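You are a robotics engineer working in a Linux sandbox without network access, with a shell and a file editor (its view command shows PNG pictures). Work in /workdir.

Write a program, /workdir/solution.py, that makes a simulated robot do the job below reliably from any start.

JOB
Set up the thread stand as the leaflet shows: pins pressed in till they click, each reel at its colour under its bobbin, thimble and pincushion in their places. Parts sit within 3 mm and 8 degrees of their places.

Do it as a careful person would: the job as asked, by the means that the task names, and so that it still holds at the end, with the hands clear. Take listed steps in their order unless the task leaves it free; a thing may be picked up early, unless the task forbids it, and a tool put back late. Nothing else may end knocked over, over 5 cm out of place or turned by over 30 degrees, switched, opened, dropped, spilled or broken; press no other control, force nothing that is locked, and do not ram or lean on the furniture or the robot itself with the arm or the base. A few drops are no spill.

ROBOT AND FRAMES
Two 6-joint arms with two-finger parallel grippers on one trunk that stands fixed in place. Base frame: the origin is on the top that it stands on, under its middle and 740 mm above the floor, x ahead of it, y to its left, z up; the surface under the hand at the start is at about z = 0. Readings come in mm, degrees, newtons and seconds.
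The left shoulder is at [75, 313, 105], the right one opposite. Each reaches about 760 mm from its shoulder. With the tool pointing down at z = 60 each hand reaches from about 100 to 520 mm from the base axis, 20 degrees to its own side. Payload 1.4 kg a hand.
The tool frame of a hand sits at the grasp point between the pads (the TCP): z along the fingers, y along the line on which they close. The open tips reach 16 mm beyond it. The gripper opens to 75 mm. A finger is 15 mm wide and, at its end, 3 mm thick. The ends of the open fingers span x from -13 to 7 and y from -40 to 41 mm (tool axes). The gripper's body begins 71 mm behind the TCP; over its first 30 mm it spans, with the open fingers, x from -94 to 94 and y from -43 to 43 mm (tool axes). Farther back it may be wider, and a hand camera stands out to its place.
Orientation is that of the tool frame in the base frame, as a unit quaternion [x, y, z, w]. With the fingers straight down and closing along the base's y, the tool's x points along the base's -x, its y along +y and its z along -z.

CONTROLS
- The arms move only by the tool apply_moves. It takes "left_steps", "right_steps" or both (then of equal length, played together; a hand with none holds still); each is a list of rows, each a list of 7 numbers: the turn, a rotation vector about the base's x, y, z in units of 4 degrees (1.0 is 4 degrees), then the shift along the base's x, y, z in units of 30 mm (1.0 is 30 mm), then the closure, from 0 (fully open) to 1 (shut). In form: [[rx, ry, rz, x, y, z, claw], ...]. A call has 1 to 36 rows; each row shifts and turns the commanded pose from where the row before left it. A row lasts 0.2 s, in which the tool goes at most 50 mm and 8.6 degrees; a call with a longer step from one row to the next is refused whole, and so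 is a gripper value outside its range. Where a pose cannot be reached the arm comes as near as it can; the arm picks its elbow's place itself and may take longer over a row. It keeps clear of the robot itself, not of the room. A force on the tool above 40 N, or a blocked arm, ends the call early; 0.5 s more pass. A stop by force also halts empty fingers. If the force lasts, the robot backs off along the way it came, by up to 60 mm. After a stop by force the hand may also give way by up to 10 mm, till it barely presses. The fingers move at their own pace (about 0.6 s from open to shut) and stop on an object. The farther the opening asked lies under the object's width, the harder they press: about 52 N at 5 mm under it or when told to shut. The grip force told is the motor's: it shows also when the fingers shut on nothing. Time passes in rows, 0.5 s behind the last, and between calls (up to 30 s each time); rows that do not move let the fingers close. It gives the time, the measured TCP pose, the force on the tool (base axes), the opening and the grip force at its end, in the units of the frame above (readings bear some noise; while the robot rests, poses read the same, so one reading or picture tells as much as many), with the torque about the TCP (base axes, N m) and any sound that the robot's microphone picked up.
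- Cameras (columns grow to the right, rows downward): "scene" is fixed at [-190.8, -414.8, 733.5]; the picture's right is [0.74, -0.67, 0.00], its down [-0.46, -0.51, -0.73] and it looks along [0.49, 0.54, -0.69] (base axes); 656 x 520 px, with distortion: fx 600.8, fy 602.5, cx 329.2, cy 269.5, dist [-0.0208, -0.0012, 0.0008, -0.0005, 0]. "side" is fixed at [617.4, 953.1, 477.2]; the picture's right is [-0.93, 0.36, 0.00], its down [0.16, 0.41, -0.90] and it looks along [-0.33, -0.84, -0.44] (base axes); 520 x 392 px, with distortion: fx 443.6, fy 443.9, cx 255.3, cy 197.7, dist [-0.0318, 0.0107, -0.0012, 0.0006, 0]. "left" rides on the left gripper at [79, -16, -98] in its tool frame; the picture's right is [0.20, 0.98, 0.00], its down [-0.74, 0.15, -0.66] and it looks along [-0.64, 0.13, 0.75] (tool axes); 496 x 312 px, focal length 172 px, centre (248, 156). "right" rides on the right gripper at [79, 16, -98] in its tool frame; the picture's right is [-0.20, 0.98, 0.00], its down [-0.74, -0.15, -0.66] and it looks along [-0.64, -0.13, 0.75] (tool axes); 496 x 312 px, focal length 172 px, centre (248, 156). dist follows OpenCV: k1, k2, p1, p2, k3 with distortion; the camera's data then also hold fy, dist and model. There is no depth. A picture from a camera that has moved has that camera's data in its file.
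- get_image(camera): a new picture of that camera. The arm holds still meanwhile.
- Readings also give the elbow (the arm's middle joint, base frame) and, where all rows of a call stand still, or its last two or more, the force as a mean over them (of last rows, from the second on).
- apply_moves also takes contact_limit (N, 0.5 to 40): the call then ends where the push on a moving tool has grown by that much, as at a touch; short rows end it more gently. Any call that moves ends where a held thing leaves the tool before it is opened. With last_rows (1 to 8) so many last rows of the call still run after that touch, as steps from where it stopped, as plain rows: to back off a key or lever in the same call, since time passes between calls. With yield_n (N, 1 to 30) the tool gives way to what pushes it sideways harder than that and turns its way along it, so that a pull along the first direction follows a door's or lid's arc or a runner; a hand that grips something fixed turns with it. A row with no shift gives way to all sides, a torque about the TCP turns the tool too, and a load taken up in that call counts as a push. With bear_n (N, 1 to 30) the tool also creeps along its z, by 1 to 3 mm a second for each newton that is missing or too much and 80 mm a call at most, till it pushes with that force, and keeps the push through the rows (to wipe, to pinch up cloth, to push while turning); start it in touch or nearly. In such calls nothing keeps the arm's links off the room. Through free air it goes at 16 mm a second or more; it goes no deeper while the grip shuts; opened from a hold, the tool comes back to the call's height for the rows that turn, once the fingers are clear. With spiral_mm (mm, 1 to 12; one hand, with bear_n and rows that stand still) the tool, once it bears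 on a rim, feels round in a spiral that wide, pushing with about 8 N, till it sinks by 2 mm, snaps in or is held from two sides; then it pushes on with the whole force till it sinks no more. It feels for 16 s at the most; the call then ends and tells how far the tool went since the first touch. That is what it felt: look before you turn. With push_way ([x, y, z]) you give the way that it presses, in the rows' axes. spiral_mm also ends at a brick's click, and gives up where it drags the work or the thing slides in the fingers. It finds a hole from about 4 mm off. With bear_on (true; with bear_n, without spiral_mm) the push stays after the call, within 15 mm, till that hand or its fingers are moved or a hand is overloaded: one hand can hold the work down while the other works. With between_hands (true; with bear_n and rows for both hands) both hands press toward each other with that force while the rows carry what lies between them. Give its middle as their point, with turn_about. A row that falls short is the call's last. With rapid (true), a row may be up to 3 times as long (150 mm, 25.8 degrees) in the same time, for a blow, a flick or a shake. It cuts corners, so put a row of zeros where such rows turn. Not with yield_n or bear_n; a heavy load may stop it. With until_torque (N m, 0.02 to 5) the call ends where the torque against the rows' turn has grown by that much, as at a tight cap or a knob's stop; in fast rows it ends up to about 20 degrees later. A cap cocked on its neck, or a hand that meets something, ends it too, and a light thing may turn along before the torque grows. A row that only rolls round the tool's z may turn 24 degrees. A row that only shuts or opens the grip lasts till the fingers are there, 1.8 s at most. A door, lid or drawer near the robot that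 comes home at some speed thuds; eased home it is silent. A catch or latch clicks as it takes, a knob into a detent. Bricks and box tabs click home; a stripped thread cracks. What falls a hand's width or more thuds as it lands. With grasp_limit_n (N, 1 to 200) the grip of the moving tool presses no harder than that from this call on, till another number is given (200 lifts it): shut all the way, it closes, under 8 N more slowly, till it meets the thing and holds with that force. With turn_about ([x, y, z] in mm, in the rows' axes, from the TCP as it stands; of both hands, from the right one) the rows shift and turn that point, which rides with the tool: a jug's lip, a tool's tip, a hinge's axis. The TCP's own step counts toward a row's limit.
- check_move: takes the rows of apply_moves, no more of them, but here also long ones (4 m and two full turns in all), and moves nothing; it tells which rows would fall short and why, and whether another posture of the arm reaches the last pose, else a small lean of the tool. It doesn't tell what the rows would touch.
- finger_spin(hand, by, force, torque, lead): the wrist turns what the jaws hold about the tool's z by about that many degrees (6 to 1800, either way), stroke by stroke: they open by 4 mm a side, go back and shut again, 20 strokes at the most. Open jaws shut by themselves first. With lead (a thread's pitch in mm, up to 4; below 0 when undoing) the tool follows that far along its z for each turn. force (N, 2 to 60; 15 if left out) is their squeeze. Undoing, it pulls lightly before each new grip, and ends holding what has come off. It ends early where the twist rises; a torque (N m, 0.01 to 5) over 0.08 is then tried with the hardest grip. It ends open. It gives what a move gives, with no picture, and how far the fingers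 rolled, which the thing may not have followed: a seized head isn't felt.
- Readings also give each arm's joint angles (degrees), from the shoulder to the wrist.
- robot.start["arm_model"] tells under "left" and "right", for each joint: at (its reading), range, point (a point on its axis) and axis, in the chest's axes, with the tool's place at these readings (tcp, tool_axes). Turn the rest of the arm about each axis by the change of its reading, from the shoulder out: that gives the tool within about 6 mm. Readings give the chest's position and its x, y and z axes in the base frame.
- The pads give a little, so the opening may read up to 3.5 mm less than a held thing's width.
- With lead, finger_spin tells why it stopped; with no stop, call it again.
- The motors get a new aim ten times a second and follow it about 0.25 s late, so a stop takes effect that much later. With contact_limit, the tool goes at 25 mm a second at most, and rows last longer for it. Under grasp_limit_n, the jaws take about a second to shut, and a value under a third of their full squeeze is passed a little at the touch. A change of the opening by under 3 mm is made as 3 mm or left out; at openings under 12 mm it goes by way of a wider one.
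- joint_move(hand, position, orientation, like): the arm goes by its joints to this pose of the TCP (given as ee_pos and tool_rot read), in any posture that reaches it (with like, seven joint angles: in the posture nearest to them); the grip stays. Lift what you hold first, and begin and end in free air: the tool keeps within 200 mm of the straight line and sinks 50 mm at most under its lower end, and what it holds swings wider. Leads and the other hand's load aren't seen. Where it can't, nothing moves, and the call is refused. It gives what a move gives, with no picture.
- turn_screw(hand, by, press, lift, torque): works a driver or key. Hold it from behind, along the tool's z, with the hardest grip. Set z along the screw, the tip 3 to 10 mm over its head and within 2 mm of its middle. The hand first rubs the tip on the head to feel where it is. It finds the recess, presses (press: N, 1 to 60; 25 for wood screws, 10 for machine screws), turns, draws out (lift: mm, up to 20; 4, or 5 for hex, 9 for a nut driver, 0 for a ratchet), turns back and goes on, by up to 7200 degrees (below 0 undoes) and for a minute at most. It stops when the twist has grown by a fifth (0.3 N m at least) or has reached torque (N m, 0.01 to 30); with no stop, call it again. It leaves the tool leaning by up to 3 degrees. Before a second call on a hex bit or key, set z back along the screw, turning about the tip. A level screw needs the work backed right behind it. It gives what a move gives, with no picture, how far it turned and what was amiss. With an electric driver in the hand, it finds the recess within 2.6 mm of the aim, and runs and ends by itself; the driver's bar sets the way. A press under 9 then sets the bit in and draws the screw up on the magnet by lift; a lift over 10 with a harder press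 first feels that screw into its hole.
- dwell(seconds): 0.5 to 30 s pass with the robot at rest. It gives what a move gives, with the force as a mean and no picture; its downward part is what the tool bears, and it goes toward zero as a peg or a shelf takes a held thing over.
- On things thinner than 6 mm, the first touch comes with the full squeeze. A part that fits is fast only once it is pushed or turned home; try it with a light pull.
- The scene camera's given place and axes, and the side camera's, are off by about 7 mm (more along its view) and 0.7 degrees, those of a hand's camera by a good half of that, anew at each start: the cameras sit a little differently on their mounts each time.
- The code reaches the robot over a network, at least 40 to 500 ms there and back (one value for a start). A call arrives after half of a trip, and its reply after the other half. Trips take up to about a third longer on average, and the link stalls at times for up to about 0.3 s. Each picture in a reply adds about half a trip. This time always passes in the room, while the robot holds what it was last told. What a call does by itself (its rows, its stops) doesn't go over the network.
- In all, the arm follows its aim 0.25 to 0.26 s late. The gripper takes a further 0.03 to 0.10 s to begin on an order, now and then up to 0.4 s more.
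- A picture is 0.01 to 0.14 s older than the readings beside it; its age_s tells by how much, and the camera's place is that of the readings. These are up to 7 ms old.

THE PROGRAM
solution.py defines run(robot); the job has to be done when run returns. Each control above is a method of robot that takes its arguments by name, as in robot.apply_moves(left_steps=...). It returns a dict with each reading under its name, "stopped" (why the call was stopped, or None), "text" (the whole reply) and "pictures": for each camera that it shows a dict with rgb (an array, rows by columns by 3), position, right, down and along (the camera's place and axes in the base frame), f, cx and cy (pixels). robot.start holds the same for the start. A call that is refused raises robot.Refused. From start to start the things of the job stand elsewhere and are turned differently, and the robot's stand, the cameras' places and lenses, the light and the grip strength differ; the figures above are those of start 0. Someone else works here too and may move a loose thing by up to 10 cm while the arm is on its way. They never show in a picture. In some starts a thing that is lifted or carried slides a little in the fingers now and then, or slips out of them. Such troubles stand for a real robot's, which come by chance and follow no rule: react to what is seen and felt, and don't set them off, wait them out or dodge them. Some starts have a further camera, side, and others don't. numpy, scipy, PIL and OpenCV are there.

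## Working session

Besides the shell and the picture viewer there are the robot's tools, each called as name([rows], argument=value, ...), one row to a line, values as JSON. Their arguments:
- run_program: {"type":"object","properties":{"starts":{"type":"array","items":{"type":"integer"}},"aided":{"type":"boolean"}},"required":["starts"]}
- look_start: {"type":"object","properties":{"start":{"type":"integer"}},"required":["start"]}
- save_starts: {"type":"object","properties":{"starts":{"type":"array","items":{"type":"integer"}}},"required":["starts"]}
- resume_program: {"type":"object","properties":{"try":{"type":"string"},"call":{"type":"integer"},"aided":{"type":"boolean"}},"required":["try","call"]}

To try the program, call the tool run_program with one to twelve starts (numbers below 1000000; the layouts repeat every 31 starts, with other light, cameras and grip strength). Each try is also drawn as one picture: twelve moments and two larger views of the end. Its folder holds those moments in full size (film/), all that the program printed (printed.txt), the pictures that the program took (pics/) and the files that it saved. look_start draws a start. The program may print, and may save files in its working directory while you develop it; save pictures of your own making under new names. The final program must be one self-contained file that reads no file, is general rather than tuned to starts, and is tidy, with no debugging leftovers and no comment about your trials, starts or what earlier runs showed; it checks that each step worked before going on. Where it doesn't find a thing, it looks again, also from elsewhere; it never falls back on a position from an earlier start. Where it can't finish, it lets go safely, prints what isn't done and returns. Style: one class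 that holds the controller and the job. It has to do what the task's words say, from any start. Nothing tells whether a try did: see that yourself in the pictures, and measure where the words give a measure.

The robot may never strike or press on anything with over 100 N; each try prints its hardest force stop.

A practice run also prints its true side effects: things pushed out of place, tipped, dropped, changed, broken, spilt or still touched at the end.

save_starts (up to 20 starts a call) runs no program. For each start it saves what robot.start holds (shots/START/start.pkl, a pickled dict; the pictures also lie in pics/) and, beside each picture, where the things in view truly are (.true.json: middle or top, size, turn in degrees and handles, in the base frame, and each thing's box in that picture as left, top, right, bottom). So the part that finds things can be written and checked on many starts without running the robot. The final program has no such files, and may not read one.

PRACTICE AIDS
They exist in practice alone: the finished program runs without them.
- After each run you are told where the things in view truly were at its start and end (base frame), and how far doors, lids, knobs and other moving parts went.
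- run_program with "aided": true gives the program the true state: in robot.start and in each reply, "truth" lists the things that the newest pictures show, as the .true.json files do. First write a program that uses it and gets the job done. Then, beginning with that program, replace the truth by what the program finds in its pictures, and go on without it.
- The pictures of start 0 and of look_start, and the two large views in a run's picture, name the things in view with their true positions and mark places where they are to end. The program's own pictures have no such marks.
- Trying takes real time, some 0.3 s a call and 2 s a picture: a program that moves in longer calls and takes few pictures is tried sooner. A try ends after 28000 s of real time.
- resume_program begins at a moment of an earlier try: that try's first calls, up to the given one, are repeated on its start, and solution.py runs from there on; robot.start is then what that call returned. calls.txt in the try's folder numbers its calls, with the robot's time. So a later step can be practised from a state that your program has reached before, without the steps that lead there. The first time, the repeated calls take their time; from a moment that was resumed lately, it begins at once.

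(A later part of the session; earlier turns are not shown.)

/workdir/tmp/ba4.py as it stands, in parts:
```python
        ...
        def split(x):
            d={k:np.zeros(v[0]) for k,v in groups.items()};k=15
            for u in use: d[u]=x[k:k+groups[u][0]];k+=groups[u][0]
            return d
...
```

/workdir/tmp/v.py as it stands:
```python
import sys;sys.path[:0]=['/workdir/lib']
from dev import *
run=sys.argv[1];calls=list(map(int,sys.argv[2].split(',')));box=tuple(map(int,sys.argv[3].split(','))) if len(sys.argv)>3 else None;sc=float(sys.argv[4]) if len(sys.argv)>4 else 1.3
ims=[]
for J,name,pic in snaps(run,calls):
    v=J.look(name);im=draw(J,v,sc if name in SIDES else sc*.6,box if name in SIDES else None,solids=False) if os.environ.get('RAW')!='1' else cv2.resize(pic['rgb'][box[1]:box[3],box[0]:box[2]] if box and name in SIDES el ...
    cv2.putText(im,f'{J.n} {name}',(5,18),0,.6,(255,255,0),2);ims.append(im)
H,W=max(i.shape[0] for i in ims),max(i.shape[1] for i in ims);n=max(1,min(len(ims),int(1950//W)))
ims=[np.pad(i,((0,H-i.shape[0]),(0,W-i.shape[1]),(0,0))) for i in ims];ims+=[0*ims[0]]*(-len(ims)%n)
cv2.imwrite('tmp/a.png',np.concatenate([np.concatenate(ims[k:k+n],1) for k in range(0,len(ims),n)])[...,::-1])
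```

run_program(starts=[62,67,71,75,82,87])

```text
start 62: the program ran to its end; ended at 1149 s after 747 calls; force stops 0; side effects: none; picture: runs/020_start62/film.png
truly, at the start (base frame, mm): thread stand middle [313.0, 216.0, 24.0], turned 174.0 degrees; red cotton reel middle [500.0, 475.0, 21.0], turned 40.0 degrees; red wound bobbin middle [24.0, -76.0, 6.0], turned -153.0 degrees; yellow cotton reel middle [248.0, 429.0, 21.0], turned 73.0 degrees; yellow wound bobbin middle [266.0, -85.0, 6.0], turned -110.0 degrees; green cotton reel middle [377.0, 500.0, 21.0], turned 87.0 degrees; green wound bobbin middle [225.0, 85.0, 6.0], turned -89.0 degrees; blue cotton reel middle [322.0, 370.0, 21.0], turned 65.0 degrees; blue wound bobbin middle [242.0, -42.0, 6.0], turned -119.0 degrees; purple cotton reel middle [411.0, 427.0, 21.0], turned 94.0 degrees; purple wound bobbin middle [88.0, 87.0, 6.0], turned 45.0 degrees; pink cotton reel middle [345.0, 582.0, 21.0], turned -160.0 degrees; pink wound bobbin middle [311.0, 87.0, 6.0], turned -68.0 degrees; steel thimble middle [145.0, 373.0, 11.0], turned -79.0 degrees; red pincushion middle [249.0, 493.0, 19.0], turned -66.0 degrees; brass reel pin middle [415.0, 26.0, 48.0], turned -106.0 degrees
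truly, at the end (base frame, mm): thread stand middle [313.0, 216.0, 24.0], turned 174.0 degrees; red cotton reel middle [422.0, 236.0, 47.0], turned 63.0 degrees; red wound bobbin middle [423.0, 236.0, 74.0], turned 21.0 degrees; yellow cotton reel middle [358.0, 244.0, 47.0], turned 103.0 degrees; yellow wound bobbin middle [358.0, 244.0, 74.0], turned -56.0 degrees; green cotton reel middle [292.0, 251.0, 47.0], turned 109.0 degrees; green wound bobbin middle [292.0, 250.0, 74.0], turned -51.0 degrees; blue cotton reel middle [412.0, 164.0, 71.0], turned 26.0 degrees; blue wound bobbin middle [411.0, 163.0, 98.0], turned -83.0 degrees; purple cotton reel middle [348.0, 171.0, 71.0], turned 49.0 degrees; purple wound bobbin middle [348.0, 171.0, 98.0], turned 106.0 degrees; pink cotton reel middle [285.0, 180.0, 71.0], turned 126.0 degrees; pink wound bobbin middle [285.0, 180.0, 98.0], turned -62.0 degrees; steel thimble middle [222.0, 264.0, 35.0], turned -119.0 degrees; red pincushion middle [213.0, 190.0, 57.0], turned -133.0 degrees; brass reel pin middle [422.0, 236.0, 50.0], turned -76.0 degrees

start 67: the program ran to its end; ended at 1533 s after 757 calls; force stops 0; side effects: none; picture: runs/020_start67/film.png
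truly, at the start (base frame, mm): thread stand middle [364.0, 127.0, 24.0], turned -43.0 degrees; red cotton reel middle [662.0, 195.0, 21.0], turned -28.0 degrees; red wound bobbin middle [-94.0, 15.0, 6.0], turned 125.0 degrees; yellow cotton reel middle [619.0, 282.0, 21.0], turned -14.0 degrees; yellow wound bobbin middle [28.0, -73.0, 6.0], turned 91.0 degrees; green cotton reel middle [706.0, 316.0, 21.0], turned -19.0 degrees; green wound bobbin middle [136.0, 245.0, 6.0], turned 179.0 degrees; blue cotton reel middle [513.0, 217.0, 21.0], turned -101.0 degrees; blue wound bobbin middle [131.0, -38.0, 6.0], turned -152.0 degrees; purple cotton reel middle [601.0, 221.0, 21.0], turned -63.0 degrees; purple wound bobbin middle [175.0, 114.0, 6.0], turned -143.0 degrees; pink cotton reel middle [650.0, 454.0, 21.0], turned 161.0 degrees; pink wound bobbin middle [141.0, 86.0, 6.0], turned -109.0 degrees; steel thimble middle [468.0, 265.0, 11.0], turned 14.0 degrees; red pincushion middle [467.0, 454.0, 19.0], turned -107.0 degrees; brass reel pin middle [296.0, 0.0, 48.0], turned -143.0 degrees
truly, at the end (base frame, mm): thread stand middle [364.0, 127.0, 24.0], turned -43.0 degrees; red cotton reel middle [265.0, 175.0, 47.0], turned -50.0 degrees; red wound bobbin middle [-94.0, 15.0, 6.0], turned 125.0 degrees; yellow cotton reel middle [312.0, 130.0, 47.0], turned -80.0 degrees; yellow wound bobbin middle [312.0, 130.0, 74.0], turned 7.0 degrees; green cotton reel middle [360.0, 86.0, 47.0], turned -41.0 degrees; green wound bobbin middle [360.0, 86.0, 74.0], turned 59.0 degrees; blue cotton reel middle [315.0, 228.0, 71.0], turned -109.0 degrees; blue wound bobbin middle [315.0, 229.0, 98.0], turned -85.0 degrees; purple cotton reel middle [363.0,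 184.0, 71.0], turned -78.0 degrees; purple wound bobbin middle [363.0, 185.0, 98.0], turned -105.0 degrees; pink cotton reel middle [410.0, 139.0, 71.0], turned 123.0 degrees; pink wound bobbin middle [410.0, 140.0, 98.0], turned -61.0 degrees; steel thimble middle [409.0, 33.0, 35.0], turned -17.0 degrees; red pincushion middle [460.0, 88.0, 57.0], turned -151.0 degrees; brass reel pin middle [266.0, 175.0, 50.0], turned -124.0 degrees
Not done: red bobbin: no hand can take it

start 71: the program ran to its end; ended at 1275 s after 675 calls; force stops 0; side effects: none; picture: runs/020_start71/film.png
truly, at the start (base frame, mm): thread stand middle [229.0, -66.0, 24.0], turned 179.0 degrees; red cotton reel middle [308.0, 74.0, 21.0], turned -59.0 degrees; red wound bobbin middle [111.0, -419.0, 6.0], turned 84.0 degrees; yellow cotton reel middle [337.0, 190.0, 21.0], turned -118.0 degrees; yellow wound bobbin middle [231.0, -464.0, 6.0], turned -56.0 degrees; green cotton reel middle [345.0, 286.0, 21.0], turned -83.0 degrees; green wound bobbin middle [111.0, -232.0, 6.0], turned 1.0 degrees; blue cotton reel middle [153.0, 106.0, 21.0], turned 151.0 degrees; blue wound bobbin middle [232.0, -406.0, 6.0], turned 157.0 degrees; purple cotton reel middle [218.0, 153.0, 21.0], turned 34.0 degrees; purple wound bobbin middle [158.0, -426.0, 6.0], turned -160.0 degrees; pink cotton reel middle [247.0, 280.0, 21.0], turned -80.0 degrees; pink wound bobbin middle [305.0, -190.0, 6.0], turned -113.0 degrees; steel thimble middle [68.0, 66.0, 11.0], turned -150.0 degrees; red pincushion middle [166.0, 224.0, 19.0], turned -78.0 degrees; brass reel pin middle [415.0, -332.0, 48.0], turned -102.0 degrees
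truly, at the end (base frame, mm): thread stand middle [229.0, -66.0, 24.0], turned 179.0 degrees; red cotton reel middle [335.0, -34.0, 47.0], turned -50.0 degrees; red wound bobbin middle [335.0, -34.0, 74.0], turned 141.0 degrees; yellow cotton reel middle [271.0, -33.0, 47.0], turned -177.0 degrees; yellow wound bobbin middle [270.0, -34.0, 74.0], turned 42.0 degrees; green cotton reel middle [206.0, -32.0, 47.0], turned -167.0 degrees; green wound bobbin middle [205.0, -33.0, 74.0], turned 158.0 degrees; blue cotton reel middle [333.0, -108.0, 71.0], turned 111.0 degrees; blue wound bobbin middle [333.0, -109.0, 98.0], turned -129.0 degrees; purple cotton reel middle [269.0, -107.0, 71.0], turned 11.0 degrees; purple wound bobbin middle [268.0, -108.0, 98.0], turned -47.0 degrees; pink cotton reel middle [204.0, -106.0, 71.0], turned -162.0 degrees; pink wound bobbin middle [204.0, -106.0, 98.0], turned -67.0 degrees; steel thimble middle [133.0, -27.0, 35.0], turned -166.0 degrees; red pincushion middle [132.0, -101.0, 57.0], turned -62.0 degrees; brass reel pin middle [335.0, -35.0, 50.0], turned -52.0 degrees

start 75: the program ran to its end; ended at 1281 s after 723 calls; force stops 0; side effects: none; picture: runs/020_start75/film.png
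truly, at the start (base frame, mm): thread stand middle [276.0, 126.0, 24.0], turned 82.0 degrees; red cotton reel middle [369.0, 416.0, 21.0], turned -74.0 degrees; red wound bobbin middle [93.0, -127.0, 6.0], turned -11.0 degrees; yellow cotton reel middle [347.0, 365.0, 21.0], turned -168.0 degrees; yellow wound bobbin middle [144.0, -224.0, 6.0], turned -159.0 degrees; green cotton reel middle [456.0, 503.0, 21.0], turned 169.0 degrees; green wound bobbin middle [101.0, 38.0, 6.0], turned -56.0 degrees; blue cotton reel middle [146.0, 271.0, 21.0], turned 93.0 degrees; blue wound bobbin middle [249.0, -130.0, 6.0], turned -111.0 degrees; purple cotton reel middle [455.0, 294.0, 21.0], turned -13.0 degrees; purple wound bobbin middle [87.0, -14.0, 6.0], turned 29.0 degrees; pink cotton reel middle [381.0, 496.0, 21.0], turned -174.0 degrees; pink wound bobbin middle [249.0, -75.0, 6.0], turned -112.0 degrees; steel thimble middle [274.0, 374.0, 11.0], turned -141.0 degrees; red pincushion middle [167.0, 431.0, 19.0], turned -99.0 degrees; brass reel pin middle [348.0, -77.0, 48.0], turned -80.0 degrees
truly, at the end (base frame, mm): thread stand middle [276.0, 126.0, 24.0], turned 82.0 degrees; red cotton reel middle [293.0, 16.0, 47.0], turned -143.0 degrees; red wound bobbin middle [293.0, 17.0, 74.0], turned 25.0 degrees; yellow cotton reel middle [303.0, 82.0, 47.0], turned 132.0 degrees; yellow wound bobbin middle [303.0, 81.0, 74.0], turned 129.0 degrees; green cotton reel middle [312.0, 147.0, 47.0], turned 110.0 degrees; green wound bobbin middle [311.0, 146.0, 74.0], turned -55.0 degrees; blue cotton reel middle [221.0, 27.0, 71.0], turned -81.0 degrees; blue wound bobbin middle [221.0, 27.0, 98.0], turned -88.0 degrees; purple cotton reel middle [230.0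, 93.0, 71.0], turned -64.0 degrees; purple wound bobbin middle [230.0, 92.0, 98.0], turned -31.0 degrees; pink cotton reel middle [238.0, 156.0, 71.0], turned 118.0 degrees; pink wound bobbin middle [239.0, 156.0, 98.0], turned -97.0 degrees; steel thimble middle [327.0, 217.0, 35.0], turned -178.0 degrees; red pincushion middle [253.0, 227.0, 57.0], turned 161.0 degrees; brass reel pin middle [294.0, 17.0, 50.0], turned -81.0 degrees

start 82: the program ran to its end; ended at 2084 s after 954 calls; force stops 0; side effects: none; picture: runs/020_start82/film.png
truly, at the start (base frame, mm): thread stand middle [268.0, 199.0, 24.0], turned 174.0 degrees; red cotton reel middle [282.0, 445.0, 21.0], turned -30.0 degrees; red wound bobbin middle [-11.0, -83.0, 6.0], turned 128.0 degrees; yellow cotton reel middle [357.0, 567.0, 21.0], turned 112.0 degrees; yellow wound bobbin middle [217.0, -110.0, 6.0], turned 19.0 degrees; green cotton reel middle [417.0, 596.0, 21.0], turned 144.0 degrees; green wound bobbin middle [-16.0, 72.0, 6.0], turned 15.0 degrees; blue cotton reel middle [331.0, 371.0, 21.0], turned -60.0 degrees; blue wound bobbin middle [119.0, 84.0, 6.0], turned 2.0 degrees; purple cotton reel middle [394.0, 354.0, 21.0], turned 121.0 degrees; purple wound bobbin middle [43.0, 124.0, 6.0], turned 180.0 degrees; pink cotton reel middle [209.0, 668.0, 21.0], turned -102.0 degrees; pink wound bobbin middle [258.0, 7.0, 6.0], turned -110.0 degrees; steel thimble middle [121.0, 365.0, 11.0], turned 73.0 degrees; red pincushion middle [59.0, 538.0, 19.0], turned -114.0 degrees; brass reel pin middle [365.0, 24.0, 48.0], turned -95.0 degrees
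truly, at the end (base frame, mm): thread stand middle [268.0, 199.0, 24.0], turned 174.0 degrees; red cotton reel middle [377.0, 222.0, 47.0], turned -16.0 degrees; red wound bobbin middle [376.0, 221.0, 74.0], turned -135.0 degrees; yellow cotton reel middle [311.0, 228.0, 47.0], turned 104.0 degrees; yellow wound bobbin middle [310.0, 229.0, 74.0], turned 71.0 degrees; green cotton reel middle [247.0, 234.0, 47.0], turned 144.0 degrees; green wound bobbin middle [-16.0, 72.0, 6.0], turned 15.0 degrees; blue cotton reel middle [368.0, 149.0, 71.0], turned -104.0 degrees; blue wound bobbin middle [368.0, 148.0, 98.0], turned 46.0 degrees; purple cotton reel middle [305.0, 155.0, 71.0], turned 83.0 degrees; purple wound bobbin middle [304.0, 154.0, 98.0], turned -159.0 degrees; pink cotton reel middle [240.0, 162.0, 71.0], turned 141.0 degrees; pink wound bobbin middle [239.0, 161.0, 98.0], turned -88.0 degrees; steel thimble middle [121.0, 365.0, 11.0], turned 73.0 degrees; red pincushion middle [167.0, 172.0, 57.0], turned 118.0 degrees; brass reel pin middle [247.0, 235.0, 49.0], turned -59.0 degrees
Not done: green bobbin: it is not where it was seen
Not done: the thimble: no hand can take it

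start 87: the program ran to its end; ended at 1387 s after 830 calls; force stops 1, the hardest at 40 N; side effects: none; picture: runs/020_start87/film.png
truly, at the start (base frame, mm): thread stand middle [312.0, 190.0, 24.0], turned 150.0 degrees; red cotton reel middle [349.0, 470.0, 21.0], turned -118.0 degrees; red wound bobbin middle [129.0, -157.0, 6.0], turned -20.0 degrees; yellow cotton reel middle [297.0, 485.0, 21.0], turned -99.0 degrees; yellow wound bobbin middle [273.0, -236.0, 6.0], turned -85.0 degrees; green cotton reel middle [444.0, 522.0, 21.0], turned 96.0 degrees; green wound bobbin middle [127.0, 63.0, 6.0], turned -71.0 degrees; blue cotton reel middle [195.0, 361.0, 21.0], turned -172.0 degrees; blue wound bobbin middle [266.0, -29.0, 6.0], turned 37.0 degrees; purple cotton reel middle [403.0, 412.0, 21.0], turned -131.0 degrees; purple wound bobbin middle [202.0, -29.0, 6.0], turned -160.0 degrees; pink cotton reel middle [274.0, 609.0, 21.0], turned -6.0 degrees; pink wound bobbin middle [286.0, 19.0, 6.0], turned -134.0 degrees; steel thimble middle [127.0, 255.0, 11.0], turned -95.0 degrees; red pincushion middle [234.0, 480.0, 19.0], turned -56.0 degrees; brass reel pin middle [384.0, -54.0, 48.0], turned -77.0 degrees
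truly, at the end (base frame, mm): thread stand middle [308.0, 186.0, 24.0], turned 147.0 degrees; red cotton reel middle [413.0, 157.0, 47.0], turned -134.0 degrees; red wound bobbin middle [413.0, 158.0, 74.0], turned 88.0 degrees; yellow cotton reel middle [359.0, 193.0, 47.0], turned -115.0 degrees; yellow wound bobbin middle [358.0, 194.0, 74.0], turned -28.0 degrees; green cotton reel middle [305.0, 229.0, 47.0], turned 82.0 degrees; blue cotton reel middle [373.0, 96.0, 71.0], turned 91.0 degrees; blue wound bobbin middle [374.0, 96.0, 98.0], turned 59.0 degrees; purple cotton reel middle [320.0, 131.0, 71.0], turned 169.0 degrees; purple wound bobbin middle [320.0, 132.0, 98.0], turned -130.0 degrees; pink cotton reel middle [266.0, 165.0, 71.0], turned -105.0 degrees; pink wound bobbin middle [266.0, 165.0, 98.0], turned -118.0 degrees; steel thimble middle [127.0, 255.0, 11.0], turned -95.0 degrees; red pincushion middle [207.0, 208.0, 57.0], turned -137.0 degrees; brass reel pin middle [414.0, 158.0, 50.0], turned -44.0 degrees; brass reel pin middle [359.0, 193.0, 50.0], turned -46.0 degrees
Not done: the thimble: no hand can take it
```

```bash
cd /workdir; ls runs/020_start87; cat > tmp/n.py <<'E'
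import sys,glob,re
for f in sorted(glob.glob('/workdir/runs/%s*/notes.txt'%sys.argv[1])):
    L=open(f).read().split('\n');out=[];nb=0;dabs=0
    for l in L:
        w=l.split()
        if len(w)<2: continue
        if w[1]=='barred': nb+=1
        if w[1]=='dab': dabs+=1
        if w[1] in('TROUBLE','MORE','unconfirmed','slid'): out.append(re.sub(r'\s+',' ',l.replace('TROUBLE ','').replace(' None','').replace(' snap',''))[:int(sys.argv[2]) if len(sys.argv)>2 else 60])
    print(f.split('/')[-2],'barred',nb,'dabs',dabs,' '.join(re.sub(r'\.\d+','',L[-2]).split()[1:]),*out,sep=' | ')
E
python tmp/n.py 020
```

```text
calls.txt
film
film.png
log.pkl
notes.txt
pics
printed.txt
snaps.pkl
solution.py
020_start62 | barred | 0 | dabs | 30 | real 758 cpu 86 MB 210
020_start67 | barred | 6 | dabs | 27 | real 4088 cpu 3223 MB 200 | #465 slid [25.54 0. 33.11] [-0.65 0. -0.76] [24.97 0.26 29.4 | #491 it is not where it was seen | #498 it is not where it was seen | #505 it is not where it was seen | #512 it is not where it was seen | #512 the left arm finds no clear way | #512 the left arm finds no clear way | #512 the left arm finds no clear way | #512 the left arm finds no clear way | #512 the left arm finds no clear way | #512 the left arm finds no clear way | #512 the left arm finds no clear way | #513 the left arm finds no clear way | #622 no hand can take it | #626 no hand can take it | #626 no hand can take it | #626 no hand can take it | #626 no hand can take it | #626 no hand can take it | #632 the left arm fell short
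020_start71 | barred | 14 | dabs | 21 | real 781 cpu 95 MB 213 | #501 the right arm fell short
020_start75 | barred | 0 | dabs | 25 | real 840 cpu 100 MB 218
020_start82 | barred | 92 | dabs | 19 | real 1527 cpu 579 MB 211 | #444 the left arm was stopped stopped in row 5 (left hand):  | #554 it is not where it was seen | #571 the left arm fell short | #572 MORE it found no way there; nothing moved | #588 it is not where it was seen | #607 no hand can take it | #607 no hand can take it | #702 it is not where it was seen | #710 the left arm fell short | #711 MORE it found no way there; nothing moved | #739 the left arm fell short | #757 it is not where it was seen | #775 the left arm fell short | #788 it is not where it was seen | #834 no hand can take it | #844 no hand can take it | #854 no hand can take it | #864 no hand can take it | #874 no hand can take it | #884 no hand can take it | #894 no hand can take it | #904 no hand can take it | #914 no hand can take it | #924 no hand can take it | #934 no hand can take it | #944 no hand can take it
020_start87 | barred | 64 | dabs | 21 | real 943 cpu 150 MB 209 | #249 the right arm was stopped stopped in row 6 (right hand) | #473 the left arm fell short | #474 MORE it found no way there; nothing moved | #500 the left arm fell short | #501 MORE it found no way there; nothing moved | #751 no hand can take it | #757 no hand can take it | #763 no hand can take it | #769 no hand can take it | #775 no hand can take it | #781 no hand can take it | #787 no hand can take it | #793 no hand can take it | #799 no hand can take it | #805 no hand can take it | #811 no hand can take it | #817 no hand can take it
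```

```bash
cd /workdir && sed -n '/#46[0-9] /,/#513 /p' runs/020_start67/notes.txt | cut -c1-150 | uniq | head -40; echo; sed -n '/#54[0-9] /,/#607 /p' runs/020_start82/notes.txt | cut -c1-150 | grep -v barred | head -30; echo; sed -n '/#23[0-9] /,/#262 /p' runs/020_start87/notes.txt | cut -c1-220
```

```text
#462 take 0 0 [-1.39 -0.41 -2.82]
#463 shut 27.70
#465 slid [25.54  0.   33.11] [-0.65  0.   -0.76] [24.97  0.26 29.42] [-0.66 -0.01 -0.76] 0.5163776 0.86549497
#465 load [ 0.79 -0.09 -0.82 -0.42  0.07 -0.12] 0.86549497
#465 stance 0.00 [-0.7   0.29 -0.66] [ 0.6  -0.26 -0.76]
#468 load [ 0.19  0.02 -0.1   0.    0.31  0.04] 0.85905933
#471 load [-0.2   0.03  0.29  0.09  0.09 -0.07] 0.96
#471 hover [0. 0. 0.] [ 0.77 -0.45 67.77] [-0.25 -0.07 57.3 ] 2
#472 dab [ 0.01  0.27 54.5 ] [0.4, -0.4, 0.9]
#473 down [-0.17 -1.6   0.1 ] [-1.7, -0.7, 3.4]
#473 seated [-0.17 -1.6   0.1 ] [-0.7   0.28 -0.66] 316.89
#476 placed pink reel True 0
#481 plan red bobbin 8.62 left [ 0.1  -0.76 -0.64] [-0.13  0.99  1.  ] [-93.05  13.55   0.  ] [0. 0. 1.]
#485 plan red bobbin 8.54 left [ 0.54 -0.54 -0.64] [-0.71  0.71  1.  ] [-90.16  -5.09  -0.  ] [0. 0. 1.]
#488 plan red bobbin 10.11 left [ 0.61 -0.47 -0.64] [-0.79  0.61  1.  ] [-79.22   1.57  -0.  ] [0. 0. 1.]
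#491 take 15.50 1 [0.69 0.38 0.75]
#491 TROUBLE it is not where it was seen None snap
#494 plan red bobbin 17.00 left [ 0.61 -0.47 -0.64] [-0.79  0.61  1.  ] [-79.49   4.42  -0.  ] [0. 0. 1.]
#498 take 15.50 1 [-0.35  0.7   0.97]
#498 TROUBLE it is not where it was seen None snap
#501 plan red bobbin 25.76 left [ 0.61 -0.47 -0.64] [-0.79  0.61  1.  ] [-78.82   4.27  -0.  ] [0. 0. 1.]
#505 take 15.50 1 [-1.05  0.23  1.57]
#505 TROUBLE it is not where it was seen None snap
#508 plan red bobbin 33.41 left [ 0.61 -0.47 -0.64] [-0.79  0.61  1.  ] [-78.96   4.58  -0.  ] [0. 0. 1.]
#512 take 15.50 1 [ 0.05 -0.27  0.55]
#512 TROUBLE it is not where it was seen None snap
#512 TROUBLE the left arm finds no clear way None snap
#513 barred left 16 31 (row 17: the arm would meet the robot's body; short by 25.0 mm and 9.0 degrees; 

#540 load [ 0.06  0.09 -0.46 -0.03 -0.34  0.02] 0.804512
#540 hover [0. 0. 0.] [ 0.37 -0.28 25.29] [-0.32 -0.13 57.29] 11
#541 dab [ 0.05 -0.59 14.54] [1.0, -0.6, 0.2]
#542 down [-0.25 -0.65 -1.15] [0.3, -0.5, 1.4]
#542 seated [-0.25 -0.65 -1.15] [-0.95  0.25 -0.17] 174.32
#545 placed yellow bobbin True 0
#550 plan green bobbin 7.25 left [ 0.29 -0.71 -0.64] [0. 0. 1.] [-14.97  73.52   0.  ] [0. 0. 1.]
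#554 take 15.50 2 [-1.38 -0.17  1.66]
#554 TROUBLE it is not where it was seen None snap
#567 plan green bobbin 8.25 left [ 0.22 -0.53 -0.82] [0. 0. 1.] [-15.02  73.45   0.  ] [0. 0. 1.]
#571 TROUBLE the left arm fell short None snap
#572 MORE it found no way there; nothing moved
#587 plan green bobbin 18.19 left [ 0.29 -0.5  -0.82] [0. 0. 1.] [-14.96  73.41   0.  ] [0. 0. 1.]
#588 TROUBLE it is not where it was seen None snap
#602 plan green bobbin 15.70 left [ 0.27 -0.65 -0.71] [0. 0. 1.] [-14.85  73.39   0.  ] [0. 0. 1.]
#607 TROUBLE no hand can take it None snap

#233 take 39 0 [-0.83 -0.73 -0.62]
#235 take 0 0 [-0.62 -0.31 -0.95]
#236 shut 4.20
#238 load [ 0.1   0.71  0.51  0.53 -0.11 -0.33] 0.72727275
#238 stance 0.03 [-0.46 -0.78 -0.42] [ 0.2   0.37 -0.91]
#241 load [ 0.1   0.2   0.04  0.04  0.06 -0.06] 0.66179234
#246 load [ 0.22  0.46  0.19  0.06  0.07 -0.07] 0.66495365
#246 hover [0. 0. 0.] [ 0.37 -0.33 15.48] [-0.12  0.1  57.3 ] 6
#247 dab [-0.09 -0.09 10.63] [1.8, 1.3, 1.8]
#248 press 16 [-2.97 -2.62  0.54] [-0.1, -0.1, 11.8] 
#249 TROUBLE the right arm was stopped stopped in row 6 (right hand): the force on the tool passed its limit at 40 N (the readings are from after the stop); the commanded pose is now the measured one snap
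#251 stance 2.33 [-0.78 -0.45 -0.43] [ 0.37  0.21 -0.9 ]
#254 load [ 0.28  0.96  0.52  0.57 -0.   -0.36] 0.50886494
#261 load [-0.08  1.97  0.31  0.72  0.43 -0.53] 0.59170216
#261 hover [0. 0. 0.] [ 0.08  0.09 17.43] [ 0.01  1.07 57.29] 8
#262 dab [-0.83  0.08 11.72] [1.0, 2.1, 0.9]
```

```bash
cd /workdir && python tmp/v.py 020_67 481,482,485,486,489,491,498 && cp tmp/a.png tmp/b.png && python tmp/v.py 020_82 551,554,568,588,603,605; sed -n '/#262 /,/#275 /p' runs/020_start87/notes.txt | cut -c1-120
```

```text
#262 dab [-0.83  0.08 11.72] [1.0, 2.1, 0.9]
#263 press 16 [-4.37 -2.04  1.22] [-0.8, 0.5, 11.7] 
#264 press 22 [-6.46 -3.83 -6.04] [0.1, 1.1, 20.8] snap
#265 seated [-1.34  0.37  1.02] [-0.79 -0.44 -0.42] 147.28
#268 placed pin 5 True 0
#272 plan pin 6 0.37 right [ 0.39  0.16 -0.91] [0. 0. 1.] [ 460.98 -141.95    8.  ] [0. 0. 1.]
#279 take 39 0 [-0.21  0.43 -0.02]
#282 take 0 0 [-0.76 -0.21 -0.84]
#283 shut 4.00
#285 load [ 0.33  1.14  0.61  0.87  0.24 -0.5 ] 0.754717
#285 stance 0.01 [-0.35 -0.83 -0.43] [ 0.15  0.4  -0.9 ]
#288 load [-0.04  1.05  0.31  0.51  0.41 -0.36] 0.5246557
#294 load [-0.46  1.99  0.27  1.18  0.72 -0.76] 0.5834747
#294 hover [0. 0. 0.] [ 0.05 -0.46 16.65] [-0.54  1.08 57.28] 7
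#295 dab [ 0.1   0.58 12.25] [0.3, 3.1, 1.8]
#296 press 16 [-2.37 -3.35  0.99] [-0.7, 0.2, 12.0] 
#297 press 22 [-3.45 -4.65 -5.01] [-0.1, 0.0, 20.0] snap
#298 seated [-0.36  0.54  1.8 ] [-0.34 -0.83 -0.45] 147.37
#301 placed pin 6 True 0
#307 plan red reel 0.13 left [ 0.15  0.09 -0.98] [0. 0. 1.] [351.92 469.33   0.  ] [0. 0. 1.]
#312 take 29 0 [-0.46 -0.16  0.97]
#315 take 0 0 [-1.09 -0.09 -0.12]
#316 shut 28.10
#318 load [ 0.29  0.05 -0.18 -0.29  0.41 -0.03] 0.90140843
#318 stance 0.13 [-0.95 -0.25 -0.18] [ 0.18  0.04 -0.98]
#322 load [ 0.21  0.07 -0.12 -0.4   0.27  0.1 ] 0.9276546
#327 load [ 0.27  0.22 -0.16 -0.22  0.21  0.11] 0.8981478
#327 hover [0. 0. 0.] [ 0.49  0.09 66.88] [ 0.01  0.02 57.3 ] 6
#328 dab [-0.4   0.   57.25] [0.1, 0.4, -0.8]
#329 down [-0.94 -1.24  1.67] [1.0, 0.0, 0.9]
#329 seated [-0.94 -1.24  1.67] [-0.95 -0.26 -0.18] 147.40
#332 placed red reel True 0
#336 plan yellow reel 0.11 left [ 0.14  0.11 -0.98] [0. 0. 1.] [299.86 484.39   0.  ] [0. 0. 1.]
#340 take 29 0 [-0.57  0.47 -0.09]
#342 take 0 0 [0.47 1.04 0.28]
#343 shut 28.30
#345 load [ 0.51  0.08 -0.28 -0.14  0.77  0.02] 0.83019334
#345 stance 0.17 [-0.91 -0.38 -0.19] [ 0.18  0.07 -0.98]
#349 load [ 0.78  0.27 -0.43 -0.1   0.62 -0.1 ] 0.92924213
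#352 load [ 0.68  0.42 -0.25  0.02  0.56 -0.16] 0.9152408
#352 hover [0. 0. 0.] [ 0.19  0.82 67.2 ] [-0.19  0.11 57.3 ] 8
#353 dab [ 0.13 -0.05 57.15] [1.6, -0.2, 0.1]
#354 down [-0.65 -0.84 -0.34] [1.0, -0.8, 2.1]
#354 seated [-0.65 -0.84 -0.34] [-0.91 -0.37 -0.19] 147.33
#357 placed yellow reel True 0
#361 plan green reel 0.09 left [ 0.15  0.09 -0.98] [0. 0. 1.] [446.69 521.27   0.  ] [0. 0. 1.]
#365 take 29 0 [-0.9  -0.25 -0.68]
#367 take 0 0 [0.27 0.76 1.1 ]
#368 shut 28.10
#370 load [ 0.63  0.03  1.99  0.37  0.72 -0.15] 0.9165444
#370 stance 0.10 [-0.95 -0.25 -0.19] [ 0.18  0.06 -0.98]
#374 load [ 0.55  0.26  2.07  0.2   0.57 -0.14] 0.8907446
#377 load [ 0.46  0.18  2.22  0.08  0.6  -0.1 ] 0.89660954
#377 hover [0. 0. 0.] [-0.29  0.04 67.44] [-0.59 -0.03 57.29] 10
#378 dab [-0.37  0.73 56.11] [-0.3, -0.8, 0.6]
#379 down [-0.88  0.61  0.86] [-0.3, -0.5, 4.5]
#379 seated [-0.88  0.61  0.86] [-0.95 -0.26 -0.18] 147.45
#382 placed green reel True 0
#385 plan blue reel 0.08 left [ 0.09  0.15 -0.98] [0. 0. 1.] [197.68 360.16   0.  ] [0. 0. 1.]
#389 take 29 0 [0.22 0.64 0.34]
#392 take 0 0 [-0.03  0.49  0.86]
#393 shut 28.90
#395 load [ 0.37  0.45 -0.84 -0.06  0.42  0.01] 0.85005677
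#395 stance 0.00 [-0.78  0.6  -0.19] [ 0.15 -0.12 -0.98]
#399 load [ 0.42  0.42 -0.81 -0.15  0.34 -0.03] 0.8414134
#403 load [ 0.31  0.51 -0.72 -0.02  0.4  -0.07] 0.8559029
#403 hover [0. 0. 0.] [ 0.46  0.07 68.07] [ 0.73 -0.1  57.29] 6
#404 dab [-0.01  1.1  57.23] [3.3, -1.6, 2.0]
#405 down [-0.71  0.42  0.3 ] [-0.6, 0.3, -0.3]
#405 seated [-0.71  0.42  0.3 ] [-0.78  0.6  -0.19] 147.49
#408 placed blue reel True 0
#411 plan purple reel 0.00 left [ 0.16  0.07 -0.98] [0. 0. 1.] [406.1  411.46   0.  ] [0. 0. 1.]
#415 take 29 0 [-0.38  0.72 -0.31]
#417 take 0 0 [ 0.42  0.77 -0.54]
#418 shut 28.70
#420 load [ 0.18  0.24  1.25 -0.06  0.52 -0.07] 0.9314657
#420 stance 0.00 [-0.78  0.6  -0.18] [ 0.14 -0.11 -0.98]
#423 load [ 0.25  0.28  1.26 -0.09  0.47 -0.01] 0.8902279
#429 load [ 0.16  0.32  1.36  0.    0.44 -0.01] 0.90207636
#429 hover [0. 0. 0.] [-0.24 -0.54 67.14] [-0.06  0.1  57.3 ] 8
#430 dab [ 0.55 -0.59 58.65] [1.1, -0.9, 1.1]
#431 down [ 0.77 -0.15  1.19] [-0.6, -1.4, 2.8]
#431 seated [ 0.77 -0.15  1.19] [-0.78  0.6  -0.18] 147.45
#434 placed purple reel True 0
#438 plan pink reel 0.00 left [ 0.09  0.15 -0.98] [0. 0. 1.] [275.78 609.01   0.  ] [0. 0. 1.]
#444 take 29 0 [-1.03  0.37  0.63]
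#446 take 0 0 [-0.28  0.6  -0.63]
#447 shut 28.30
#449 load [ 0.76  0.12  0.08 -0.62  0.27  0.18] 0.943662
#449 stance 0.00 [-0.78  0.6  -0.18] [ 0.13 -0.12 -0.98]
#453 load [ 0.82  0.3   0.06 -0.36  0.11 -0.05] 0.91124886
#458 load [ 0.77  0.32  0.16 -0.33  0.17 -0.06] 0.84468913
#458 hover [0. 0. 0.] [-0.57 -0.08 67.05] [-0.13  0.44 57.29] 7
#459 dab [ 1.11 -0.54 55.99] [0.9, -0.1, 0.7]
#460 down [ 1.23 -0.35  0.88] [-0.1, 1.1, 4.8]
#460 seated [ 1.23 -0.35  0.88] [-0.78  0.6  -0.18] 147.44
#463 placed pink reel True 0
#467 plan red bobbin 0.26 left [-0.09 -0.33 -0.94] [0. 0. 1.] [ 132.58 -161.5     0.  ] [0. 0. 1.]
#472 take 15.50 0 [ 0.59 -0.7  -0.03]
#473 TROUBLE the left arm fell short None snap
#474 MORE it found no way there; nothing moved
#475 barred left 0 32 (row 1: the arm would meet the robot's body; short by 9.0 mm and 1.0 degrees; no
#476 barred left 0 32 (row 1: the arm would meet the robot's body; short by 9.0 mm and 1.0 degrees; no
#477 barred left 0 32 (row 1: the arm would meet the robot's body; short by 9.0 mm and 1.0 degrees; no
#478 barred left 0 33 (row 1: the arm would meet the robot's body; short by 12.0 mm and 1.0 degrees; n
#479 barred left 0 33 (row 1: the arm would meet the robot's body; short by 12.0 mm and 1.0 degrees; n
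#480 barred left 0 28 (row 1: the arm would meet the robot's body; short by 7.0 mm and 1.0 degrees; no
#481 barred left 0 26 (row 1: the arm would meet the robot's body; short by 12.0 mm and 1.0 degrees; a
#482 barred left 16 27 (row 17: the arm would meet the robot's body; short by 2.0 mm and 9.0 degrees; a
#483 barred left 0 27 (row 1: the arm would meet the robot's body; short by 6.0 mm and 3.0 degrees; an
#484 barred left 0 29 (row 1: the arm would meet the robot's body; short by 9.0 mm and 1.0 degrees; an
#485 barred left 0 29 (row 1: the arm would meet the robot's body; short by 9.0 mm and 1.0 degrees; an
#486 barred left 0 30 (row 1: the arm would meet the robot's body; short by 16.0 mm and 1.0 degrees; a
#487 barred left 0 24 (row 1: the arm would meet the robot's body; short by 6.0 mm and 2.0 degrees; no
#488 barred left 0 28 (row 1: the arm would meet the robot's body; short by 9.0 mm and 1.0 degrees; no
#489 barred left 0 28 (row 1: the arm would meet the robot's body; short by 9.0 mm and 1.0 degrees; no
#490 barred left 0 28 (row 1: the arm would meet the robot's body; short by 9.0 mm and 1.0 degrees; no
#491 barred left 0 28 (row 1: the arm would meet the robot's body; short by 9.0 mm and 1.0 degrees; no
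#492 barred left 0 28 (row 1: the arm would meet the robot's body; short by 9.0 mm and 1.0 degrees; no
#493 barred left 0 23 (row 1: the arm would meet the robot's body; short by 7.0 mm and 1.0 degrees; an
#494 barred left 0 23 (row 1: the arm would meet the robot's body; short by 7.0 mm and 1.0 degrees; an
#495 barred left 0 23 (row 1: the arm would meet the robot's body; short by 7.0 mm and 1.0 degrees; an
#496 barred left 0 23 (row 1: the arm would meet the robot's body; short by 7.0 mm and 1.0 degrees; an
#497 barred left 0 23 (row 1: the arm would meet the robot's body; short by 7.0 mm and 1.0 degrees; an
#498 barred left 0 23 (row 1: the arm would meet the robot's body; short by 7.0 mm and 1.0 degrees; an
#500 TROUBLE the left arm fell short None snap
#501 MORE it found no way there; nothing moved
#502 barred left 0 32 (row 1: the arm would meet the robot's body; short by 9.0 mm and 1.0 degrees; no
#503 barred left 0 32 (row 1: the arm would meet the robot's body; short by 9.0 mm and 1.0 degrees; no
#504 barred left 0 32 (row 1: the arm would meet the robot's body; short by 9.0 mm and 1.0 degrees; no
#505 barred left 0 32 (row 1: the arm would meet the robot's body; short by 9.0 mm and 1.0 degrees; no
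#506 barred left 0 32 (row 1: the arm would meet the robot's body; short by 9.0 mm and 1.0 degrees; no
#507 barred left 0 28 (row 1: the arm would meet the robot's body; short by 7.0 mm and 1.0 degrees; no
#508 barred left 0 28 (row 1: the arm would meet the robot's body; short by 12.0 mm and 1.0 degrees; n
#509 barred left 0 28 (row 1: the arm would meet the robot's body; short by 12.0 mm and 1.0 degrees; n
#510 barred left 0 28 (row 1: the arm would meet the robot's body; short by 12.0 mm and 1.0 degrees; n
#511 barred left 0 28 (row 1: the arm would meet the robot's body; short by 12.0 mm and 1.0 degrees; n
#512 barred left 0 28 (row 1: the arm would meet the robot's body; short by 12.0 mm and 1.0 degrees; n
#513 barred left 0 28 (row 1: the arm would meet the robot's body; short by 12.0 mm and 1.0 degrees; n
#514 barred left 0 34 (row 1: the arm would meet the robot's body; short by 12.0 mm and 1.0 degrees; n
#515 barred left 0 33 (row 1: the arm would meet the robot's body; short by 12.0 mm and 1.0 degrees; n
#516 barred left 0 28 (row 1: the arm would meet the robot's body; short by 15.0 mm and 1.0 degrees; n
#517 barred left 0 28 (row 1: the arm would meet the robot's body; short by 6.0 mm and 4.0 degrees; no
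#518 barred left 16 29 (row 17: the arm would meet the robot's body; short by 1.0 mm and 5.0 degrees; n
#519 barred left 31 32 (row 32: the arm would meet the robot's body; short by 42.0 mm and 1.0 degrees; 
#520 barred left 0 23 (row 1: the arm would meet the robot's body; short by 10.0 mm and 2.0 degrees; a
#521 barred left 0 23 (row 1: the arm would meet the robot's body; short by 10.0 mm and 2.0 degrees; a
#522 barred left 0 23 (row 1: the arm would meet the robot's body; short by 10.0 mm and 2.0 degrees; a
#523 barred left 0 23 (row 1: the arm would meet the robot's body; short by 10.0 mm and 2.0 degrees; a
#524 barred left 0 23 (row 1: the arm would meet the robot's body; short by 10.0 mm and 2.0 degrees; a
#525 barred left 0 23 (row 1: the arm would meet the robot's body; short by 10.0 mm and 2.0 degrees; a
#526 barred left 0 20 (row 1: the arm would meet the robot's body; short by 7.0 mm and 1.0 degrees; no
#527 barred left 0 20 (row 1: the arm would meet the robot's body; short by 7.0 mm and 1.0 degrees; no
#528 barred left 0 20 (row 1: the arm would meet the robot's body; short by 7.0 mm and 1.0 degrees; no
#529 barred left 0 20 (row 1: the arm would meet the robot's body; short by 7.0 mm and 1.0 degrees; no
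#530 barred left 0 20 (row 1: the arm would meet the robot's body; short by 7.0 mm and 1.0 degrees; no
#531 barred left 0 20 (row 1: the arm would meet the robot's body; short by 7.0 mm and 1.0 degrees; no
#532 barred left 0 36 (row 1: the arm would meet the robot's body; short by 12.0 mm and 1.0 degrees; a
#533 barred left 0 36 (row 1: the arm would meet the robot's body; short by 12.0 mm and 1.0 degrees; a
#534 barred left 0 36 (row 1: the arm would meet the robot's body; short by 12.0 mm and 1.0 degrees; a
#535 barred left 0 36 (row 1: the arm would meet the robot's body; short by 12.0 mm and 1.0 degrees; a
#536 barred left 0 36 (row 1: the arm would meet the robot's body; short by 12.0 mm and 1.0 degrees; a
#543 plan red bobbin 3.16 right [-0.51  0.39 -0.77] [0. 0. 1.] [ 132.28 -161.91    0.  ] [0. 0. 1.]
#548 barred left 27 28 (row 28: the arm would meet the robot's body; short by 25.0 mm and 1.0 degrees; 
#549 barred left 34 35 (row 35: the arm would meet the robot's body; short by 53.0 mm and 0.0 degrees; 
#550 barred left 27 28 (row 28: the arm would meet the robot's body; short by 21.0 mm and 0.0 degrees; 
#551 barred left 27 28 (row 28: the arm would meet the robot's body; short by 20.0 mm and 0.0 degrees; 
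#552 barred left 34 35 (row 35: the arm would meet the robot's body; short by 43.0 mm and 0.0 degrees; 
#556 plan red bobbin 1.74 left [-0.4  -0.3  -0.87] [0. 0. 1.] [ 139.71 -160.17    0.  ] [0. 0. 1.]
#561 take 15.50 0 [ 0.82 -1.2   2.26]
#563 take 0 0 [ 0.02  0.97 -0.34]
#564 shut 19.20
#566 load [-0.11  0.48 -0.14  0.05 -0.51 -0.08] 0.9053424
#566 stance 0.00 [-0.8   0.33 -0.49] [ 0.46 -0.19 -0.87]
#570 load [-0.35  0.32  0.22  0.08 -0.32 -0.1 ] 0.98
#575 load [-0.27  0.31  0.09  0.06 -0.27 -0.05] 0.96
#575 hover [0. 0. 0.] [ 0.54  0.76 26.07] [-0.47  0.02 57.29] 5
#576 dab [ 0.62 -0.86 15.49] [0.3, -0.2, 1.4]
#577 down [ 1.07 -1.62 -0.21] [0.4, 0.0, 0.6]
#577 seated [ 1.07 -1.62 -0.21] [-0.8   0.33 -0.5 ] 147.59
#580 placed red bobbin True 0
#586 plan yellow bobbin 1.85 right [ 0.45  0.45 -0.77] [0. 0. 1.] [ 277.51 -240.58    0.  ] [0. 0. 1.]
#589 plan yellow bobbin 1.45 right [ 0.64  0.   -0.77] [0. 0. 1.] [ 315.12 -291.19    0.  ] [0. 0. 1.]
#592 take 15.50 0 [0.7  0.41 1.37]
#594 take 0 0 [ 1.   0.3 -0.3]
#595 shut 19.80
#597 load [-0.16 -0.68 -0.54  0.54 -0.55 -0.32] 0.93877554
#597 stance 0.00 [-0.39 -0.67 -0.63] [ 0.31  0.55 -0.77]
#601 load [-0.2  -0.81 -0.19  0.33 -0.72 -0.14] 0.85206556
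#603 load [-0.12 -0.6  -0.37  0.34 -0.56 -0.15] 0.82
#603 hover [0. 0. 0.] [ 0.16  0.45 24.47] [-0.13  0.4  57.29] 6
#604 dab [0.07 2.03 9.01] [-0.2, -2.0, -2.5]
#605 down [0.58 4.4  0.58] [2.8, 3.4, 1.6]
#605 seated [0.58 4.4  0.58] [-0.38 -0.67 -0.64] 147.49
#608 placed yellow bobbin True 0
#615 plan green bobbin 0.00 left [ 0.02 -0.17 -0.98] [0. 0. 1.] [129.43  59.94   0.  ] [0. 0. 1.]
#620 take 15.50 0 [ 0.66 -1.29  0.32]
#622 take 0 0 [-0.51  0.52 -1.05]
#623 shut 19.60
#625 load [-0.79  0.35 -0.52 -0.04 -0.68 -0.04] 0.9109416
#625 stance 0.00 [-0.95  0.26 -0.16] [ 0.15 -0.04 -0.99]
#628 load [-0.83  0.4  -0.49 -0.13 -0.95 -0.01] 0.9340472
#630 load [-0.62  0.39 -0.67 -0.01 -0.87 -0.11] 0.9314706
#630 hover [0. 0. 0.] [-0.2   0.93 24.7 ] [ 0.04  0.16 57.3 ] 8
#631 dab [ 0.5   0.09 15.98] [0.3, -0.7, 0.8]
#632 down [ 0.49  0.13 -1.05] [0.2, -0.5, 1.1]
#632 seated [ 0.49  0.13 -1.05] [-0.95  0.25 -0.15] 147.33
#635 placed green bobbin True 0
#638 plan blue bobbin 0.00 left [ 0.09 -0.15 -0.98] [0. 0. 1.] [268.45 -30.79   0.  ] [0. 0. 1.]
#643 take 15.50 0 [-0.31 -0.02  2.18]
#646 take 0 0 [-1.53  0.33 -0.04]
#647 shut 19.60
#649 load [-0.27  0.09  0.41  0.12 -0.13 -0.07] 0.9172055
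#649 stance 0.00 [-0.78  0.6  -0.17] [ 0.14 -0.1  -0.99]
#652 load [-0.11  0.13  0.14 -0.05 -0.17 -0.05] 0.8373053
#654 load [-0.02  0.08  0.07 -0.04 -0.35 -0.03] 0.8028032
#654 hover [0. 0. 0.] [-0.08 -0.01 26.02] [-0.45  0.32 57.29] 9
#655 dab [ 0.03 -0.44 16.09] [-0.9, 1.2, 0.7]
#656 down [ 0.99  0.36 -0.04] [1.4, -1.2, 1.3]
#656 seated [ 0.99  0.36 -0.04] [-0.78  0.6  -0.17] 147.31
#659 placed blue bobbin True 0
#662 plan purple bobbin 0.00 left [ 0.07 -0.16 -0.98] [0. 0. 1.] [203.19 -31.36   0.  ] [0. 0. 1.]
#668 take 15.50 0 [ 0.17 -0.71  1.31]
#672 take 0 0 [-0.45  1.44 -0.95]
#677 take 0 0 [-0.62  1.26 -0.77]
#679 take 0 0 [-0.32  1.2  -0.85]
#680 shut 19.80
#682 load [-0.23  0.22 -0.31 -0.15 -0.35 -0.03] 0.8886496
#682 stance 0.00 [-0.78  0.6  -0.17] [ 0.13 -0.1  -0.99]
#685 load [-0.2   0.38 -0.43  0.13 -0.41 -0.08] 0.8524141
#689 load [-0.13  0.3  -0.57  0.11 -0.33 -0.05] 0.848531
#689 hover [0. 0. 0.] [ 0.11 -0.07 25.5 ] [-0.18 -0.12 57.3 ] 13
#690 dab [ 0.29 -0.57 17.21] [0.9, -0.4, 0.5]
#691 down [ 0.97  0.06 -0.51] [0.3, -0.4, 0.7]
#691 seated [ 0.97  0.06 -0.51] [-0.78  0.6  -0.17] 147.28
#694 placed purple bobbin True 0
#697 plan pink bobbin 0.00 left [ 0.11 -0.14 -0.98] [0. 0. 1.] [288.47  17.29   0.  ] [0. 0. 1.]
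#701 take 15.50 0 [-0.43 -0.03 -0.09]
#703 take 0 0 [-0.67  0.96  0.  ]
#704 shut 19.40
#706 load [-0.68  0.22  0.41 -0.   -0.5  -0.06] 0.9504296
#706 stance 0.00 [-0.78  0.6  -0.17] [ 0.13 -0.1  -0.99]
#709 load [-0.19  0.08 -0.41  0.61 -0.01 -0.17] 0.8562208
#714 load [-0.66  0.3   0.11  0.42 -0.32 -0.09] 0.8958519
#714 hover [0. 0. 0.] [ 1.08 -0.55 24.44] [-0.68  0.33 57.29] 10
#715 dab [ 0.67 -1.58 14.37] [0.4, 0.5, 0.1]
#716 down [ 1.57 -2.18  0.56] [0.5, 0.2, 1.7]
#716 seated [ 1.57 -2.18  0.56] [-0.78  0.6  -0.17] 147.29
#719 placed pink bobbin True 0
#723 plan the pincushion 6.02 left [ 0.11  0.14 -0.98] [0. 0. 1.] [235.12 480.54   0.  ] [0. 0. 1.]
#728 take 29.00 0 [0.08 0.01 0.2 ]
#731 take 0 0 [-0.07 -0.4   0.65]
#732 shut 40.10
#734 load [ 1.9  -0.1  -0.9  -0.39 -2.1   0.07] 0.74455947
#734 stance 8.83 [-0.86  0.5  -0.12] [ 0.1  -0.06 -0.99]
#737 load [ 0.74  0.2  -0.74 -0.53 -0.26 -0.02] 0.76047003
#740 load [ 1.07 -0.16 -0.9  -0.69 -0.55  0.16] 0.6800961
#740 hover [0. 0. 0.] [-0.39  0.34 13.26] [-0.92 -0.1  57.29] 5
#741 dab [ 0.18 -0.12  2.81] [-0.6, -0.5, -0.2]
#742 down [ 0.55 -0.    1.42] [1.0, -0.2, 4.1]
#742 seated [ 0.55 -0.    1.42] [-0.86  0.49 -0.16] 147.34
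#745 placed the pincushion True 0
#751 TROUBLE no hand can take it None snap
#757 TROUBLE no hand can take it None snap
#763 TROUBLE no hand can take it None snap
#769 TROUBLE no hand can take it None snap
#775 TROUBLE no hand can take it None snap
#781 TROUBLE no hand can take it None snap
#787 TROUBLE no hand can take it None snap
#793 TROUBLE no hand can take it None snap
#799 TROUBLE no hand can take it None snap
#805 TROUBLE no hand can take it None snap
#811 TROUBLE no hand can take it None snap
#817 TROUBLE no hand can take it None snap
#830 real 943.29 cpu 150.96 MB 209
```

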